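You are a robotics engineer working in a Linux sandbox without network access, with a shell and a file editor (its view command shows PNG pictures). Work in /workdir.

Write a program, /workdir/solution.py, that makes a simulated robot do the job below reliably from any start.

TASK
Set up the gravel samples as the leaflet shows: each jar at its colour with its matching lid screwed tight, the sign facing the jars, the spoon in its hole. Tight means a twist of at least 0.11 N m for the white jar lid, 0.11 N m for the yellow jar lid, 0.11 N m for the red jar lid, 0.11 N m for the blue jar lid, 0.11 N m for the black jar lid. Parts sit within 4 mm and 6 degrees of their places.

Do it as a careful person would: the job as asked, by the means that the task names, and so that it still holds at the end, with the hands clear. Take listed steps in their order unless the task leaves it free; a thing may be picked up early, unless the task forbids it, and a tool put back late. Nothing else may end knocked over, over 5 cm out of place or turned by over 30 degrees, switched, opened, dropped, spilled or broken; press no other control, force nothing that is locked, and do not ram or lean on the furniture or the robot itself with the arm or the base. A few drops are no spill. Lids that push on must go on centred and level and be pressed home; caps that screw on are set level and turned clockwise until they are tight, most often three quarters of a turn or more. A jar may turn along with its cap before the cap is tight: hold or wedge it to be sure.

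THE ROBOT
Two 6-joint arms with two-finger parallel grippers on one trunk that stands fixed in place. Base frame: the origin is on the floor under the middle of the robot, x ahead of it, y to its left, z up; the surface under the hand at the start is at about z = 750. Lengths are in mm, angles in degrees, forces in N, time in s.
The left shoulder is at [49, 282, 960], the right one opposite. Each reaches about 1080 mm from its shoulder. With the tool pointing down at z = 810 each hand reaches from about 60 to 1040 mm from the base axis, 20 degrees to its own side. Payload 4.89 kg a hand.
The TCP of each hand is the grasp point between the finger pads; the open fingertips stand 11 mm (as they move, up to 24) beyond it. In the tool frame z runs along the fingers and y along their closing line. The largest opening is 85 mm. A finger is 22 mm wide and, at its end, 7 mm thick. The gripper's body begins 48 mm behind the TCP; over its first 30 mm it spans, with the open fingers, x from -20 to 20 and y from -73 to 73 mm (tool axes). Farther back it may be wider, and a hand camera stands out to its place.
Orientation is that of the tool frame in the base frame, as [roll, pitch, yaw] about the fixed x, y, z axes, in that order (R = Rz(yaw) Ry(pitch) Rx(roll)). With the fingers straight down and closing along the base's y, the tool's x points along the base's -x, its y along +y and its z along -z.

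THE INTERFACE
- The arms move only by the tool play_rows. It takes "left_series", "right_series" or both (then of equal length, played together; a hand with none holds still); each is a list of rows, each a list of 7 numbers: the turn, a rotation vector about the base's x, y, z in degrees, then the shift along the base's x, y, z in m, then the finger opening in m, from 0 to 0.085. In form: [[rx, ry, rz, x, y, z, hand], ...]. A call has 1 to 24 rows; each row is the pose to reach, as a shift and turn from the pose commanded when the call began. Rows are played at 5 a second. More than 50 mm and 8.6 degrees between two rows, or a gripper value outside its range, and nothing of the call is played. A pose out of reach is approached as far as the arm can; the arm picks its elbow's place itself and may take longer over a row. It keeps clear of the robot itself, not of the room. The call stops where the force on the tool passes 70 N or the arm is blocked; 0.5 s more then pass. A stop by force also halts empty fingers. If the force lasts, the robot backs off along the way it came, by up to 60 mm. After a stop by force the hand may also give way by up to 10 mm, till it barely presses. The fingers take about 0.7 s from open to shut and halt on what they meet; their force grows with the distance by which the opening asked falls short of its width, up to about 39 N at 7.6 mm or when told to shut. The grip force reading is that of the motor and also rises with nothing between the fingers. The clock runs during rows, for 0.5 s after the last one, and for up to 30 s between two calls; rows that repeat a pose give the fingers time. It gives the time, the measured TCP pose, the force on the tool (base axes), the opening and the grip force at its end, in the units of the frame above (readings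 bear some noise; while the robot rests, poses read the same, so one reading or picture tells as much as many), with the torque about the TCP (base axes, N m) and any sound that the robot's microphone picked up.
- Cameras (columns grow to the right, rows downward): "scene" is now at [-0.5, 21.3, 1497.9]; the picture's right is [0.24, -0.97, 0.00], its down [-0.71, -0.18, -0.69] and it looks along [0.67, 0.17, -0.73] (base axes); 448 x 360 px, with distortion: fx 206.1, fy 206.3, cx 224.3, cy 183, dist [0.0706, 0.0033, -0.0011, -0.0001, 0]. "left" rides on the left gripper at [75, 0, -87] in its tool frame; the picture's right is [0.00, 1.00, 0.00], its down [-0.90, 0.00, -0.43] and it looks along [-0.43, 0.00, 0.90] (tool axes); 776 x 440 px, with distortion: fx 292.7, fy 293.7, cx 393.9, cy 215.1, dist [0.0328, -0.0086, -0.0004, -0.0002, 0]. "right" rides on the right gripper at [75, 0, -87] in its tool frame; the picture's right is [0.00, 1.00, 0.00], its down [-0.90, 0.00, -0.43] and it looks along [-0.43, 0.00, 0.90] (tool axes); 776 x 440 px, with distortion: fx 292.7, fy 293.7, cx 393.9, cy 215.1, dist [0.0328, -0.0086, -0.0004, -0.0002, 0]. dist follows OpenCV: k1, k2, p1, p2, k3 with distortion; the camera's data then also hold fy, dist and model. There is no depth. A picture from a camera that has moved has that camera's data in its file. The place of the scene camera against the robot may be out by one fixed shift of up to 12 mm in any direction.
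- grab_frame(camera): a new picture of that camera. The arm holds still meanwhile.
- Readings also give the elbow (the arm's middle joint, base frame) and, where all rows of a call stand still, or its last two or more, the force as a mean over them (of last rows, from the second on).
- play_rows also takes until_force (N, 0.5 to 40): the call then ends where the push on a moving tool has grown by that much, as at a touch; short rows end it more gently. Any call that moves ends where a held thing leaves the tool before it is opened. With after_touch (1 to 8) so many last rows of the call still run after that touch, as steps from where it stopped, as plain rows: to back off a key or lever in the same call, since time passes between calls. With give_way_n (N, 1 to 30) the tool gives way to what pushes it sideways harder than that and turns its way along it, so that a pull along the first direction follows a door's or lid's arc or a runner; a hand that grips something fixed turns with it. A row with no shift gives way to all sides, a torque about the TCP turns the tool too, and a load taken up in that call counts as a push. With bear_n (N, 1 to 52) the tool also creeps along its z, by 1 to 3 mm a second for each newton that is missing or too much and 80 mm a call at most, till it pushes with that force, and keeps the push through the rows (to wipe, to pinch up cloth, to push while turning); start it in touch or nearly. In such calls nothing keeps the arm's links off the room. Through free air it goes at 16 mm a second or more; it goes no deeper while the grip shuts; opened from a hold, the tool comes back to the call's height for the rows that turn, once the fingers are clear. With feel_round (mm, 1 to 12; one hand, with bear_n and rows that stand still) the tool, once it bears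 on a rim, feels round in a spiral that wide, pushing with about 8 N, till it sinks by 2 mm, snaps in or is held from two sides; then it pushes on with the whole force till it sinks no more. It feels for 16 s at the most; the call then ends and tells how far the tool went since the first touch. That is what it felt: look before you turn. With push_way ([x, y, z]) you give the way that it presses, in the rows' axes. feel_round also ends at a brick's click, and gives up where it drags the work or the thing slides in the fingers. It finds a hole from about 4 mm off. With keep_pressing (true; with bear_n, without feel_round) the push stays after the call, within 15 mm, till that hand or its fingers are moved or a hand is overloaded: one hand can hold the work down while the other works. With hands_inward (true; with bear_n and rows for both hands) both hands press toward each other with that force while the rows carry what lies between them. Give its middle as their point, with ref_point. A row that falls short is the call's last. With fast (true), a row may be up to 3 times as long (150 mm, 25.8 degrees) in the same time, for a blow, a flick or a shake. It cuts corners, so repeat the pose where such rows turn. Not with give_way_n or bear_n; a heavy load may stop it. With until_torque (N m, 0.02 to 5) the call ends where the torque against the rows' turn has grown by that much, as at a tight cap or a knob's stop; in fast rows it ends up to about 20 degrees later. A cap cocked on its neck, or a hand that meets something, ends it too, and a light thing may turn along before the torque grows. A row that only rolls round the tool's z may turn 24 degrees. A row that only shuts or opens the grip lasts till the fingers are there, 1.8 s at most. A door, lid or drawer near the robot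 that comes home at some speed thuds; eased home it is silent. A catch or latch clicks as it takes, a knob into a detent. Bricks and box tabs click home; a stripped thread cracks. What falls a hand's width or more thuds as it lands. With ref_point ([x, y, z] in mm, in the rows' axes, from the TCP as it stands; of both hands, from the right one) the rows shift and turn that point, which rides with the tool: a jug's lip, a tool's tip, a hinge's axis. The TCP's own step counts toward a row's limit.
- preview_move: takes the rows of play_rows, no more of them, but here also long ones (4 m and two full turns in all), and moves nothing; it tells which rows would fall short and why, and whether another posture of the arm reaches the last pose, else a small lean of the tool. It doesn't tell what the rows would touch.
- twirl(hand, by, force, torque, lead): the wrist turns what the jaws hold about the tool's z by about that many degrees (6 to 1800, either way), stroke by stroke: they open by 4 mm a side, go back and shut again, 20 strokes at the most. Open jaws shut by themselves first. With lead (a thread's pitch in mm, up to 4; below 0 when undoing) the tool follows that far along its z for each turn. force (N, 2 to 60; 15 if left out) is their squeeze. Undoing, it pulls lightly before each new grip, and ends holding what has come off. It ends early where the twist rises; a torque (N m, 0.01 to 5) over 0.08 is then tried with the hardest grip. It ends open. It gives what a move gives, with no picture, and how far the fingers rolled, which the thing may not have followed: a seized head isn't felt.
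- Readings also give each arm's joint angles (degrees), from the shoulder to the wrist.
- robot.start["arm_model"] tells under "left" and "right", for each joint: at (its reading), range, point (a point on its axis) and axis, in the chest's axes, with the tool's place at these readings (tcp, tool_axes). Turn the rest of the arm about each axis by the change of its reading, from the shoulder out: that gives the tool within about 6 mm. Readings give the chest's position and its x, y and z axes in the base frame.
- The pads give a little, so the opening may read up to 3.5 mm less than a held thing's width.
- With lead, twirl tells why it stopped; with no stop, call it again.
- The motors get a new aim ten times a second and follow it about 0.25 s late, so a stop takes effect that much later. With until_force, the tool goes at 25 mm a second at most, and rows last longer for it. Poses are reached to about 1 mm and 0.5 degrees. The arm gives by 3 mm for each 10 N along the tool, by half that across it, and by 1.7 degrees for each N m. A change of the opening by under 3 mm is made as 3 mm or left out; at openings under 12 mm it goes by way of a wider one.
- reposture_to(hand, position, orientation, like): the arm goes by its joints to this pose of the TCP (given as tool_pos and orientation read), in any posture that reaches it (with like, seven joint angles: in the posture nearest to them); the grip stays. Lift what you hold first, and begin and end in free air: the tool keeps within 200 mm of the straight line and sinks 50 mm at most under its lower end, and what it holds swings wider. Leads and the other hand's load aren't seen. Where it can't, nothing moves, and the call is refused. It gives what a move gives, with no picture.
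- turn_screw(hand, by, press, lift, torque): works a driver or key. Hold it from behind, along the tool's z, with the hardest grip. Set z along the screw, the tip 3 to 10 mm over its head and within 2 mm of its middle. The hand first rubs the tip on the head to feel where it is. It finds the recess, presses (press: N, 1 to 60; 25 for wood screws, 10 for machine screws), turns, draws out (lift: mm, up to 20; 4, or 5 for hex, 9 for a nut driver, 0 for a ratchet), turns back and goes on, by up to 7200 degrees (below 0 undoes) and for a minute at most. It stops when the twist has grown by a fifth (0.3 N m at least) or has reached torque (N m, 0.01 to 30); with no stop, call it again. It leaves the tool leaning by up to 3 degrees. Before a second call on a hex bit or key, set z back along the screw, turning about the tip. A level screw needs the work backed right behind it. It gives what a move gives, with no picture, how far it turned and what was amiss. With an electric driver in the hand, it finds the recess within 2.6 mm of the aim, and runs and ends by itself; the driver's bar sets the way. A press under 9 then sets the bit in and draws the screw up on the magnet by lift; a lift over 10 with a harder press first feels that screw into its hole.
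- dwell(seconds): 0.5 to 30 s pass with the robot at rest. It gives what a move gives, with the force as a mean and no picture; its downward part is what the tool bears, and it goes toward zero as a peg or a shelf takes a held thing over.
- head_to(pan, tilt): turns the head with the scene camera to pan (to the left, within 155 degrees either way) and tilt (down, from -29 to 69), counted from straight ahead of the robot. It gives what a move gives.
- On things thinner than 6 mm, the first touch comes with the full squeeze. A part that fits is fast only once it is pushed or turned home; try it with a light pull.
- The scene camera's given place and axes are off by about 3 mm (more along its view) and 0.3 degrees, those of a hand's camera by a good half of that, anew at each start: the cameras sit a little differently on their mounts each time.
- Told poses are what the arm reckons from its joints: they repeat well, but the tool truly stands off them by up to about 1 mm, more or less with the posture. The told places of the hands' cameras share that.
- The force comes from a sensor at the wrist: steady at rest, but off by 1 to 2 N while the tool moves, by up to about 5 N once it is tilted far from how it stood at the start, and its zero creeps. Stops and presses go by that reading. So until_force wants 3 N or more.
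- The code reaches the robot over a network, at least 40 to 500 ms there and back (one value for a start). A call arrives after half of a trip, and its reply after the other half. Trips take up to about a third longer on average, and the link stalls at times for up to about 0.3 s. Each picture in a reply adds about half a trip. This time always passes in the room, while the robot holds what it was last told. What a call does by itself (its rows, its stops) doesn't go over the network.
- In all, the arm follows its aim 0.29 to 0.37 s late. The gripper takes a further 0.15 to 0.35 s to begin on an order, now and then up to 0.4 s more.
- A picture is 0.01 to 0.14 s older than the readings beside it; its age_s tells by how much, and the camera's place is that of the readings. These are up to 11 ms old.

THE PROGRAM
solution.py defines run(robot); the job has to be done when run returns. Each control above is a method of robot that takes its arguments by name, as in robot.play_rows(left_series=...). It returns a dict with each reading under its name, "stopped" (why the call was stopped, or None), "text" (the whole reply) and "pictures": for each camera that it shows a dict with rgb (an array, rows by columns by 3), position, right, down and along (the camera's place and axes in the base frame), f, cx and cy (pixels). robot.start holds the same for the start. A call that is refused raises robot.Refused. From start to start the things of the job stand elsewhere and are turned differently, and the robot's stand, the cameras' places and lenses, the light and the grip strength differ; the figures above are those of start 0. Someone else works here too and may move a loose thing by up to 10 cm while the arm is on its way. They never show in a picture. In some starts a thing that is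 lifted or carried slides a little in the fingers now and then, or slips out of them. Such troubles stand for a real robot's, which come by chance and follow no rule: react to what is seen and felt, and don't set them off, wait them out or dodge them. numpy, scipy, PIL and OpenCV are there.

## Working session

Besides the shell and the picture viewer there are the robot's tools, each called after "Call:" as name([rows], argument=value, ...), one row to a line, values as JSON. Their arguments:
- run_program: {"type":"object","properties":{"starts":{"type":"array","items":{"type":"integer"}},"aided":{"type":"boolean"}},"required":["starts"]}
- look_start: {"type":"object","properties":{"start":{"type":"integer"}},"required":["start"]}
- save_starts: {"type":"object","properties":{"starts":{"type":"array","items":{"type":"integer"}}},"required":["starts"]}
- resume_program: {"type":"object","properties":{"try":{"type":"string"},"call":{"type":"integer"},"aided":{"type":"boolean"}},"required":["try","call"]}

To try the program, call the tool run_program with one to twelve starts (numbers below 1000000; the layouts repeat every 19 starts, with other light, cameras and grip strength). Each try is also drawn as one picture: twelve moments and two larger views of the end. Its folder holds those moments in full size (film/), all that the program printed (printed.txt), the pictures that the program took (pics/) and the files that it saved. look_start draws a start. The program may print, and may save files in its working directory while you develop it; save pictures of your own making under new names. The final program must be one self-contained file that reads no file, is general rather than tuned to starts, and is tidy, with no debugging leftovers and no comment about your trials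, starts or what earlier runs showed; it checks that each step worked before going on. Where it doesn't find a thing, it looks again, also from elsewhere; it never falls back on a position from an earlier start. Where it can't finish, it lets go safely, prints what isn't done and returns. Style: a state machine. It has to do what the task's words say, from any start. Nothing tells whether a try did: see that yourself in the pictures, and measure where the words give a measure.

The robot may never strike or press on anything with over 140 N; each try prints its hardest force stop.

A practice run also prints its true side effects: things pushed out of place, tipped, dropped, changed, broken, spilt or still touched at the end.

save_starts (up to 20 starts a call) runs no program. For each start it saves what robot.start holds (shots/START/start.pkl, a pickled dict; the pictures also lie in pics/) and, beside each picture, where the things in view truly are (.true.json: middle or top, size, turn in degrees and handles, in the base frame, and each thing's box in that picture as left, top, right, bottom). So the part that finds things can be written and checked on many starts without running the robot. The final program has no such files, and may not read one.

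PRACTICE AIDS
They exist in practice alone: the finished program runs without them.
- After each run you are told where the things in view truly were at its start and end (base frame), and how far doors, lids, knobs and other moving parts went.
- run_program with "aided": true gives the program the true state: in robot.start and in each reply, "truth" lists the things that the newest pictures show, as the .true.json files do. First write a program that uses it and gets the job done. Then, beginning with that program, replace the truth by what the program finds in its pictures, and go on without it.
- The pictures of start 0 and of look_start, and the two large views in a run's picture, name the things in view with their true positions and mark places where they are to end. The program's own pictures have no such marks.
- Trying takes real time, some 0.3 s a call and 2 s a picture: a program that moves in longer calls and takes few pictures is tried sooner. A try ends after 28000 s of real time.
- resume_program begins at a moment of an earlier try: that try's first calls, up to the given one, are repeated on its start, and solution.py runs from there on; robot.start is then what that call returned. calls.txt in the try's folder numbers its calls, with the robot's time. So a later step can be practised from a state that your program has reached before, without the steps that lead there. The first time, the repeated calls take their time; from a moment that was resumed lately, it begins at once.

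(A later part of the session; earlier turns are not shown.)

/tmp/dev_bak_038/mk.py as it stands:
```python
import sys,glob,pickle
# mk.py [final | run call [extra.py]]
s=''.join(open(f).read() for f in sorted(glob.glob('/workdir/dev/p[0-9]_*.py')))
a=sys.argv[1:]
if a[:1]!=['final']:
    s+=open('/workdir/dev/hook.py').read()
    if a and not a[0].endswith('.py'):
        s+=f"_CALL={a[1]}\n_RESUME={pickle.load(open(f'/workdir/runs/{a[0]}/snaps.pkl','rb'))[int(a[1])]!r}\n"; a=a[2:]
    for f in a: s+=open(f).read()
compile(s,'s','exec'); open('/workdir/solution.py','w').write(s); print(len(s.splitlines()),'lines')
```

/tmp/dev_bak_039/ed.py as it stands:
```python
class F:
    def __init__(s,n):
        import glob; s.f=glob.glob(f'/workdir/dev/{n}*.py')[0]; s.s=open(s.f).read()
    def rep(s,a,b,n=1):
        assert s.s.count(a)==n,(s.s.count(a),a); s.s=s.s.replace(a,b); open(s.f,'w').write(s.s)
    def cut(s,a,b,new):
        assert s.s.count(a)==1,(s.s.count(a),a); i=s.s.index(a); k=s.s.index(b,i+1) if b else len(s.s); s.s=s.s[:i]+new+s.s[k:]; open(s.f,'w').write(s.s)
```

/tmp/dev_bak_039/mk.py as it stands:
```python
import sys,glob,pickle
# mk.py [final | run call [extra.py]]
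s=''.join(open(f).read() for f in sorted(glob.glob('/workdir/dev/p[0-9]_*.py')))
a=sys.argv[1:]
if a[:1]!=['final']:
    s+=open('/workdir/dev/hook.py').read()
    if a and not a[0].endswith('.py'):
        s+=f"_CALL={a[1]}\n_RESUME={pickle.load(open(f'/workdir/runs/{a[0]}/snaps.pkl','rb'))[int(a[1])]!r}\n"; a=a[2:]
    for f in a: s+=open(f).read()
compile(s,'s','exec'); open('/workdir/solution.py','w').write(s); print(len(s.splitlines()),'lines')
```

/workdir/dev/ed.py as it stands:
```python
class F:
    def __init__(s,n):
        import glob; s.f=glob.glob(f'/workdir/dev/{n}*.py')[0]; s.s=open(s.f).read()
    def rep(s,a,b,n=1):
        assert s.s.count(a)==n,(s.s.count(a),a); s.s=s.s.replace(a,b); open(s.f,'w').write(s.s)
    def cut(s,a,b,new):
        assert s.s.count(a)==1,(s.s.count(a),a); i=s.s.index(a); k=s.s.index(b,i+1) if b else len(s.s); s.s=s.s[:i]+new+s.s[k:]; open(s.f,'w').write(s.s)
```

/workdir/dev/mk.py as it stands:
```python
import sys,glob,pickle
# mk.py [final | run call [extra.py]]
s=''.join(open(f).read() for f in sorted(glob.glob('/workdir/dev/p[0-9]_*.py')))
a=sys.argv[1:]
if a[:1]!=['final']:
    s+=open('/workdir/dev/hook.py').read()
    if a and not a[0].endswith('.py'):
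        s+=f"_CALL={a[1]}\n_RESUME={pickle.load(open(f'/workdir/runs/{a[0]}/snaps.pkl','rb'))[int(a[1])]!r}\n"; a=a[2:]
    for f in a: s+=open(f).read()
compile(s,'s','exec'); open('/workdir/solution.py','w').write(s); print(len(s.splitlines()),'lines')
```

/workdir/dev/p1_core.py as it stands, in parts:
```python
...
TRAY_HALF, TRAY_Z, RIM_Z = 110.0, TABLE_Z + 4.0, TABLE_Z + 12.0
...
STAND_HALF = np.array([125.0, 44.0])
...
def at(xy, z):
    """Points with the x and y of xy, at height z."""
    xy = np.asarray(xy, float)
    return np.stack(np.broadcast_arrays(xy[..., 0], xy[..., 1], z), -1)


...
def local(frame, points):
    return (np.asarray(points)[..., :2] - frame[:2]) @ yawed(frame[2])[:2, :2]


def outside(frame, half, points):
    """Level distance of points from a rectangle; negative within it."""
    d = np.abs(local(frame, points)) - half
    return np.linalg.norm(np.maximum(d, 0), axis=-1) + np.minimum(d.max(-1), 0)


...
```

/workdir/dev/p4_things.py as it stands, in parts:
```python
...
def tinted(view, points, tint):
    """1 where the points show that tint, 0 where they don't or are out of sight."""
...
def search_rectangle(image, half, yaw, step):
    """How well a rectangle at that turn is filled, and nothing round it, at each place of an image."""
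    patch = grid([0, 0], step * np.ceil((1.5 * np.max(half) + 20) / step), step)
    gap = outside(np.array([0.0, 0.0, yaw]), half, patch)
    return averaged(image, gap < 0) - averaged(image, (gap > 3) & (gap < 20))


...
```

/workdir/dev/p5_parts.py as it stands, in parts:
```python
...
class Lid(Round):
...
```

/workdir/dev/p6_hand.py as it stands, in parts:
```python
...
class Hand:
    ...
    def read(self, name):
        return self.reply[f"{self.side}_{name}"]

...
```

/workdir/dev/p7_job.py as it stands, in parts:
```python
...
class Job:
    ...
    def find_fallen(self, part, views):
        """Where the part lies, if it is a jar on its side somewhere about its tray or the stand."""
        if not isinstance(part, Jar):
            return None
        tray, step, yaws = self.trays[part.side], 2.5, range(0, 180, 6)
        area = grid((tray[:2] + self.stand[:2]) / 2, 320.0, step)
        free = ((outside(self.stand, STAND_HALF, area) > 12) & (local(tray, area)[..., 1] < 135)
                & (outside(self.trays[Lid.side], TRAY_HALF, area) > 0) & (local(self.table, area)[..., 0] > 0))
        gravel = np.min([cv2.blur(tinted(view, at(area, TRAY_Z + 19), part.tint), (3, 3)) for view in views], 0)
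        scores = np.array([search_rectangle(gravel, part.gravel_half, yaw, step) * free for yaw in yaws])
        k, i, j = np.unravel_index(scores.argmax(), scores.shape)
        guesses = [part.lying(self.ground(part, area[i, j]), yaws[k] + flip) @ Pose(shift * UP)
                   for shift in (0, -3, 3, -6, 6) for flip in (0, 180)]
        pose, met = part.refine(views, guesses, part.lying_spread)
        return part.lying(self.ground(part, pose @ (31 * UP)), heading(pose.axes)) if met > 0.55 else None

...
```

```bash
cd /workdir && sed -n 1,32p runs/041_start85/log.txt | cut -c1-200; echo ...; awk '/== rescue/{f=1} f{print} /== locate white lid/{exit}' runs/041_start85/log.txt | cut -c1-215
```

```text
== recover blue jar call 67 t0
  68 t160.3 r 2r [ 0.  -0.1  0.   0.   0.2 -0.3 85. ]  > [ 539.9 -420.2 1003.3] [-180.    -0.1  180. ] F [ 0.5 -0.1  0.1] M [-0.01, 0.08, -0.01] w 85.1 0.1 
  69 t161.9 l 4r [ 0.   0.   0.   0.   0.   1.  24.9]  > [789.1 249.3 932. ] [179.7  -0.1  93.7] F [ 0.1 -0.7 -0.1] M [0.11, 0.01, -0.01] w 24.9 0.0 
== hunt blue jar call 69 t161.9
  70 t165.9 l 16r [ -8.8 -15.7 115.5  -3.4  75.   69.1  85. ]  > [ 785.7  324.6 1001.3] [ 180.    14.9 -150.2] F [ 0.4 -1.   0.4] M [0.11, 0.05, 0.03] w 85.1 0.0 
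  71 look left
  72 t168.9 l 10r [  1.4  15.8 -69.4  59.7  53.9  13.4  85. ]  > [ 845.5  378.6 1014.4] [-179.8    0.   140.1] F [-0.4 -0.6 -0.2] M [0.09, -0.06, 0.01] w 85.1 0.0 
  73 look left
   FIT blue jar 10 met 0.93 [863.2 308.8 773.8] d [ 0.8  2.4 61.7] [176.3   0.    0. ] err [-0.8 -0.2  0.8] tilt 90
   FIT red jar 10 met 0.30 [863.1 365.5 774.2] d [ 1.2 -0.4 67.8] [-177.1    0.    -0.1] err [  2.1  -2.5 -14.8] tilt 0
   FIT red jar 37 met 0.43 [870.4 362.1 789. ] d [ 6.3  6.9 -0. ] [-0. -0.  0.] err [ 9.4 -5.9 -0. ] tilt 0
   FIT yellow jar 10 met 0.35 [795.  432.3 774.2] d [ 1.2 -0.8 -4.4] [-0.3  0.  -0. ] err [  1.    2.3 -14.8] tilt 0
   FIT yellow jar 37 met 0.00 [793.  430.3 789. ] d [0. 0. 0.] [0. 0. 0.] err [-1.   0.3  0. ] tilt 0
   FIT white jar 10 met 0.28 [924.4 303.8 775. ] d [ 1.9 -1.   8.4] [-2.1  0.  -0. ] err [ -4.6  -1.2 -14. ] tilt 0
   FIT white jar 37 met 0.71 [928.3 305.2 789. ] d [-5.3 -4.2  0. ] [0. 0. 0.] err [-0.7  0.2  0. ] tilt 0
== choose blue jar call 73 t168.9
  74 t180.8 r 10r [ 12.6 -38.8  34.5  26.9 393.1   5.6  85. ]  > [ 566.3  -26.6 1009. ] [-179.8   39.9 -143.8] F [ 0.6 -0.6  0.8] M [-0.03, 0.16, 0.08] w 85.1 0.1 
== locate red jar call 74 t180.8
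  75 t183.6 l 10r [   0.1   -0.2  -45.5   17.5  -10.8 -156.4   62. ]  > [862.1 367.6 857.8] [179.8   0.1  94.8] F [ 0.  -0.6  0.1] M [0.09, 0.0, 0.02] w 62.5 0.0 
  76 look left
   FIT red jar 37 met 0.91 [861.  367.7 789. ] d [-3.9  0.3  0. ] [ 0. -0.  0.] err [-0.  -0.3  0. ] tilt 0
== grasp red jar call 76 t183.6
  77 t185.2 l 2r [ 0.1  0.2 -0.2 -1.1  0.1  0.2 62. ]  > [861.6 367.5 857.8] [179.8  -0.2  94.5] F [-0.1 -0.4 -0.2] M [0.07, -0.02, 0.02] w 62.5 0.1 
  78 t187.8 l 9r [ -0.2   0.2   0.1  -0.6   0.2 -44.8  62. ] {'until_force': 5} > [861.  367.7 813.8] [179.9  -0.2  94.5] F [ 0.1 -0.6  0.6] M [0.09, 0.01, 0.01] w 62.5 0.0 
  79 look left
   FIT red jar 1 met 0.91 [861.1 367.9 789. ] d [-0.2  0.2 -0. ] [-0. -0.  0.] err [ 0.1 -0.1 -0. ] tilt 0
  80 t190.2 l 3r [ 0.  0.  0.  0.  0.  0. 25.]  > [861.1 367.7 813.9] [-179.7   -0.2   94.5] F [ 0.6 -0.3  1.1] M [0.04, 0.02, 0.02] w 38.1 25.0 
  81 t191.8 l 4r [ 0.  0.  0.  0.  0. 25. 25.]  > [861.1 367.7 838.6] [-179.6   -0.2   94.5] F [ 0.2 -0.9 -1.5] M [0.13, 0.03, 0.0] w 38.1 25.1 
== carry red jar call 81 t191.8
  82 t196.4 l 19r [  -0.2   -0.4   -4.5 -144.1 -285.5   67.3   25. ]  > [716.7  82.2 905.9] [179.8   0.3  90.3] F [-0.3 -0.3 -0.8] M [0.05, -0.05, 0.01] w 38.1 24.5 
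== align red jar call 82 t196.4
  83 look left
...
== rescue blue jar call 125 t277.6
  126 t280.8 l 12r [ -0.    0.   70.2 156.2 127.4  30.9  85. ]  > [872.1 305.4 927.9] [180.   -0.1 159.9] F [ 0.2 -0.5  0.1] M [0.08, 0.0, 0.02] w 84.7 0.1 
  127 look left
  128 t284.4 l 13r [ -0.1  -0.  -89.9 -12.4  -6.3  -0.4  85. ]  > [860.4 298.6 927.4] [-179.9    0.    70.2] F [ 0.6 -0.6 -0.1] M [0.11, 0.09, 0.01] w 84.7 0.0 
  129 look left
   FIT blue jar 10 met 0.93 [863.8 308.8 772.2] d [-0.9  2.9 62.1] [175.9   0.    0.2] err [-0.2 -0.2 -0.8] tilt 90
== shift blue jar call 129 t284.4
  130 t289.8 l 20r [  0.1  -0.1 123.7  -0.5   9.2 -94.4  62. ]  > [859.8 308.2 832.7] [ 180.     0.  -166.5] F [ 0.2 -0.6  0.5] M [0.09, 0.03, 0.01] w 62.0 0.1 
  131 t292.4 l 9r [ -0.   -0.    0.4   0.1  -0.4 -44.7  62. ] {'until_force': 5} > [860.1 308.4 788.1] [-180.    -0.1 -166. ] F [ 0.2 -0.6  0. ] M [0.1, 0.02, 0.02] w 62.0 0.0 
  132 t293.6 l 2r [ 0.   0.   0.  -0.1 -0.5  0.  62. ]  > [860.4 307.  787.8] [-180.    -0.1 -166. ] F [-0.4 -0.7 -0.3] M [0.11, -0.05, 0.01] w 62.0 0.2 
  133 t294.8 l 2r [ 0.   0.   0.  -0.4  0.7  0.  62. ]  > [859.1 308.1 788. ] [-180.    -0.1 -166. ] F [-0.1 -0.6 -0.4] M [0.09, -0.03, 0.01] w 62.0 0.0 
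  134 t296.1 l 2r [ 0.   0.   0.   0.7 -0.2  0.  62. ]  > [860.  308.1 788. ] [-180.    -0.1 -166. ] F [-0.2 -0.4  0.1] M [0.05, -0.02, 0.0] w 62.0 0.0 
  135 t298.1 l 3r [ 0.  0.  0.  0.  0.  0. 25.]  > [860.  308.2 788. ] [ 179.9   -0.1 -166. ] F [ 0.1 -0.1  0.3] M [0.05, 0.02, 0.0] w 37.2 24.8 
  136 t299.7 l 4r [ 0.  0.  0.  0.  0. 25. 25.]  > [859.6 308.2 812.6] [-180.    -0.1 -166. ] F [ 0.3 -0.2 -1.7] M [0.04, 0.04, 0.01] w 37.2 24.4 
  137 t304.9 l 22r [  -0.1   -0.1 -135.8    0.6   50.7  115.5   25. ]  > [860.2 358.8 928.2] [179.9   0.3  58.4] F [ 0.2 -0.7 -1.6] M [0.11, 0.03, 0.01] w 37.2 25.1 
  138 t307.5 l 9r [  -0.     0.   -24.     0.1    8.9 -115.    25. ]  > [860.8 367.7 813.3] [179.8   0.   34.4] F [ 0.1 -0.4 -1.3] M [0.07, 0.0, 0.02] w 37.2 24.4 
  139 t310.6 l 12r [  0.2   0.1  -0.1  -0.5   0.1 -33.2  25. ] {'until_force': 5} > [860.5 367.6 787.9] [179.8   0.   34.4] F [0.9 0.  0.3] M [-0.02, 0.04, 0.03] w 37.2 24.7 stopped in row 12 (left hand): TOUCH; the
  140 t312.6 l 3r [ 0.   0.   0.   0.   0.   0.  51.2]  > [860.4 367.6 787.9] [179.8   0.   34.4] F [ 0.7 -0.1 -0.1] M [0.02, 0.11, 0.02] w 51.3 0.0 
  141 t315.4 l 10r [  0.    0.    0.    0.    0.  130.1  51.2]  > [860.1 367.5 917.8] [179.8   0.   34.4] F [ 0.3 -0.3 -0.6] M [0.06, 0.05, 0.01] w 51.3 0.1 
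== rescue blue jar call 141 t315.4
  142 t319.7 l 17r [ -0.    0.2 125.6   6.7  -5.5   9.7  85. ]  > [866.8 361.8 927.8] [-179.9    0.1  159.9] F [ 0.2 -0.4 -0.5] M [0.07, 0.02, 0.0] w 85.1 0.0 
  143 look left
  144 t323.3 l 13r [  0.1  -0.1 -89.9 -13.2  -6.   -0.3  85. ]  > [853.6 355.5 926.8] [-179.8    0.2   70.1] F [ 0.5 -0.2 -0.3] M [0.05, 0.06, 0.01] w 85.1 0.0 
  145 look left
   FIT blue jar 10 met 0.91 [857.2 367.2 772.6] d [-0.5 -1.1  0. ] [-1.4  0.2 -0. ] err [ 0.2  0.2 -0.4] tilt 90
  146 t327.4 l 14r [  48.3  -37.5  -32.3  -16.1   -2.  -101.8   62. ]  > [837.8 353.8 825.6] [-179.9  -59.9   34.2] F [ 1.6 -1.8  0.3] M [0.08, 0.16, 0.23] w 62.5 0.1 
  147 t330.2 l 10r [  0.   -0.1   0.3  -0.3  -0.3 -45.6  62. ] {'until_force': 5} > [837.5 354.1 779.7] [179.7 -60.3  35. ] F [ 1.2 -2.3  0.3] M [0.12, 0.12, 0.24] w 62.5 0.0 
  148 t331.4 l 2r [ 0.   0.   0.  -0.  -0.4  0.  62. ]  > [837.4 353.2 779.8] [179.7 -60.3  35. ] F [ 1.  -1.9  0. ] M [0.11, 0.09, 0.19] w 62.5 0.0 
  149 t333.4 l 3r [ 0.  0.  0.  0.  0.  0. 25.]  > [837.4 353.3 779.8] [179.7 -60.3  35. ] F [ 0.8 -2.2  0.1] M [0.15, 0.08, 0.25] w 37.2 24.8 
  150 t335.1 l 4r [ 0.  0.  0.  0.  0. 25. 25.]  > [837.1 353.2 805.2] [179.7 -60.3  35.1] F [ 1.4 -2.   0. ] M [0.13, 0.11, 0.23] w 37.2 0.0 
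== carry blue jar call 150 t335.1
  151 t335.8 l 22r [ -82.4   43.4   42.6 -118.2 -312.4  100.    25. ]  > [837.4 353.  810.6] [179.6 -60.4  35.1] F [ 1.2 -2.   0. ] M [0.13, 0.09, 0.22] w 19.1 0.1 stopped in row 1 (left hand): the held thing left t
!!  Trouble the left hand was stopped: stopped in row 1 (left hand): the held thing left the tool; the commanded pose is now the measured one
== recover blue jar call 151 t335.8
  152 t338.4 r 9r [ -12.4   38.7  -34.5  -28.2 -345.3   -5.9   85. ]  > [ 540.  -420.  1002.9] [179.8   0.  180. ] F [0.4 0.  0.4] M [-0.01, 0.1, -0.01] w 85.1 0.1 
  153 t340.9 l 8r [  0.    0.    0.    0.    0.  107.4  25. ]  > [837.6 353.  918. ] [179.7 -60.4  35.1] F [ 1.2 -1.7  0. ] M [0.1, 0.1, 0.18] w 25.3 0.0 
== hunt blue jar call 153 t340.9
  154 t346.1 l 22r [-85.1 -39.7 134.4 -46.6 -25.5  76.2  85. ]  > [790.6 327.4 994.6] [-179.8    8.7 -164.4] F [ 0.9 -0.4  0.4] M [0.06, 0.13, 0.01] w 84.7 0.1 
  155 t347.5 l 3r [ 2.4 -5.8 14.6 -4.2 -2.3  6.9 85. ]  > [ 786.3  324.9 1001. ] [-180.   15. -150.] F [ 0.5 -0.2 -0.4] M [0.03, 0.07, 0.0] w 84.7 0.0 
  156 look left
  157 t350.5 l 10r [  1.4  15.9 -69.6  60.2  54.5  13.7  85. ]  > [ 846.7  379.5 1014.8] [-179.9    0.   140.2] F [ 0.2 -0.4 -0.2] M [0.06, 0.04, 0.01] w 84.7 0.1 
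  158 look left
   FIT blue jar 10 met 0.96 [853.4 364.5 773.2] d [ 0.1 -2.1  1.3] [-3.9  0.1 -0. ] err [-0.6  0.5  0.2] tilt 90
== choose blue jar call 158 t350.5
  159 t353.7 r 9r [ 16.5 -37.7  45.7  43.3 304.1  17.5  85. ]  > [ 583.2 -115.8 1021. ] [-179.6   39.9 -132.3] F [ 0.3 -0.5  0.9] M [-0.06, 0.15, 0.06] w 85.1 0.0 
== locate blue jar call 159 t353.7
== rescue blue jar call 159 t353.7
  160 t355.3 l 4r [  0.1  -0.1  19.8  16.4 -18.5 -87.3  85. ]  > [862.9 360.9 927.7] [179.9   0.  159.8] F [ 0.2 -0.2  0. ] M [0.03, 0.05, 0.01] w 84.7 0.0 
  161 look left
  162 t358.9 l 13r [ -0.    0.1 -89.8 -13.   -6.1  -0.2  85. ]  > [850.3 355.3 927.1] [-180.    0.   70.] F [ 0.3  0.  -0.2] M [0.02, 0.06, 0.0] w 84.7 0.0 
  163 look left
   FIT blue jar 10 met 0.85 [853.6 365.  773.3] d [ 0.2 -1.7  0.9] [-3.7  0.1 -0. ] err [-0.4  1.   0.3] tilt 90
  164 t363.1 l 14r [  47.5  -38.3  -34.2  -17.    -3.1 -102.1   62. ]  > [832.7 351.5 825.2] [179.9 -60.   32.4] F [ 1.1 -1.9  0.8] M [0.06, 0.17, 0.2] w 61.6 0.0 
  165 t365.9 l 10r [  0.    0.   -0.    0.6   0.7 -45.2  62. ] {'until_force': 5} > [833.4 352.5 779.6] [179.9 -60.   32.4] F [ 1.  -1.7  0.4] M [0.08, 0.14, 0.18] w 61.6 0.2 
  166 t367.9 l 3r [ 0.  0.  0.  0.  0.  0. 25.]  > [833.4 352.6 779.6] [179.9 -60.   32.3] F [ 0.7 -1.1  0.5] M [0.06, 0.14, 0.15] w 37.2 24.3 
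  167 t369.5 l 4r [ 0.  0.  0.  0.  0. 25. 25.]  > [833.5 352.7 804.4] [179.9 -59.9  32.3] F [ 1.1 -1.8 -0.8] M [0.08, 0.14, 0.18] w 37.2 24.9 
== carry blue jar call 167 t369.5
  168 t374.7 l 22r [ -81.4   45.2   44.8 -114.6 -312.4  100.3   25. ]  > [719.   40.3 905.4] [179.9  29.8  89.6] F [ 0.8 -0.5 -0.1] M [0.15, 0.07, -0.01] w 37.2 24.8 
  169 t375.8 l 1r [ 0.  0.  0.  0.  0.  0. 25.]  > [718.9  40.4 905.2] [179.9  29.8  89.6] F [ 0.7 -0.8  0. ] M [0.2, 0.05, -0.01] w 37.2 24.5 
== align blue jar call 169 t375.8
  170 t377.8 r 6r [  0.3   0.1 -35.7 -45.8 111.6 -12.1  85. ]  > [ 537.5   -4.5 1008.5] [ 179.8   39.8 -168.1] F [0.5 0.1 0.8] M [-0.04, 0.21, -0.02] w 85.1 0.1 
  171 look left
  172 look right
   STAND met 0.97 [725.1  81.5 -90.1] err [ 2.1 -0.5 -0.1]
   STAND met 0.83 [722.9  82.4 -90.3] err [-0.1  0.4 -0.3]
   FIT blue jar 1 met 0.90 [718.8  35.1 882.2] d [1.2 0.2 0.7] [-0.  0.  0.] err [-0.2  1.1  0.2] tilt 0
== insert blue jar call 172 t377.8
  173 t381.8 l 13r [ -0.2   0.1   0.1  -2.2  -0.6 -56.2  25. ] {'until_force': 5} > [717.3  39.2 849.1] [179.9  29.8  89.6] F [ 0.5 -0.9 -0.4] M [0.17, 0.04, 0.0] w 37.2 25.0 
  174 t383.2 l 2r [ 0.   0.   0.  -0.5  0.3  0.  25. ]  > [716.   40.3 848.9] [179.9  29.8  89.6] F [ 1.1 -0.8 -0.8] M [0.15, 0.12, -0.04] w 37.2 24.0 
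  175 t384.4 l 2r [ 0.   0.   0.   0.5 -0.6  0.  25. ]  > [717.1  39.1 848.4] [179.9  29.8  89.6] F [ 0.5 -1.  -0.4] M [0.19, 0.06, -0.01] w 37.2 25.0 
  176 t385.6 l 2r [ 0.   0.   0.  -0.4  0.4  0.  25. ]  > [717.2  39.2 848.5] [179.9  29.8  89.6] F [ 0.5 -1.  -0.4] M [0.2, 0.04, 0.0] w 37.2 24.8 
  177 t390.3 l 20r [  0.   0.   0.   0.   0. -39.  25.] {'until_force': 4} > [716.5  39.8 816.1] [179.9  29.9  89.6] F [ 0.7 -1.   1.5] M [0.16, 0.09, -0.02] w 37.2 24.7 stopped in row 20 (left hand): TOUCH; the com
== release blue jar call 177 t390.3
  178 t392.1 l 3r [ 0.   0.   0.   0.   0.   0.  50.6]  > [716.5  39.8 816.1] [179.9  29.9  89.6] F [ 0.8 -0.9  0.8] M [0.19, 0.08, -0.02] w 50.4 0.0 
  179 t394.5 l 8r [ 0.   0.   0.   0.   0.  80.  50.6]  > [716.7  39.8 896.2] [179.9  29.9  89.6] F [ 0.5 -1.4  0.4] M [0.23, 0.04, -0.02] w 50.4 0.1 
== check blue jar call 179 t394.5
  180 t396.5 r 6r [  -0.    -0.3   35.7   43.3 -110.6   11.9   85. ]  > [ 580.8 -114.8 1020.9] [ 179.9   39.9 -132.3] F [ 0.6 -0.3  0.5] M [-0.04, 0.16, 0.07] w 85.1 0.0 
  181 look right
   STAND met 0.92 [724.9  82.2 -90.1] err [ 1.9  0.2 -0.1]
   FIT blue jar 2 met 0.71 [719.1  34.  792.4] d [ 0.2  0.3 -0.6] [-0.  0. -0.] err [ 2.1  1.  -0.6] tilt 0
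== choose blue jar call 181 t396.5
  182 t400.3 l 13r [  -8.6   -6.8   78.  -179.2  177.2  112.7   85. ]  > [ 537.  217. 1009.] [-180.    40.3  167.9] F [ 1.9 -2.1  1.1] M [0.21, 0.27, 0.11] w 85.1 0.1 
== locate white lid call 182 t400.3
```

```bash
cd /workdir && python3 - <<'E'
exec(open('dev/ed.py').read())
f=F('p7')
f.cut('''        free = ((outside(self.stand, STAND_HALF, area) > 12)''','''        scores = np.array([search_rectangle(gravel''','''        free = (local(self.table, area)[..., 0] > 0) & (local(tray, area)[..., 1] < 135)
        free &= outside(self.stand, STAND_HALF, area) > 12
        free &= outside(self.trays[Lid.side], TRAY_HALF, area) > 0
        layers = [cv2.blur(tinted(view, at(area, TRAY_Z + 19), part.tint), (3, 3)) for view in views]
        gravel = np.min(layers, axis=0)
''')
E
python3 dev/mk.py dev/x_lay.py
```

```text
1692 lines
```

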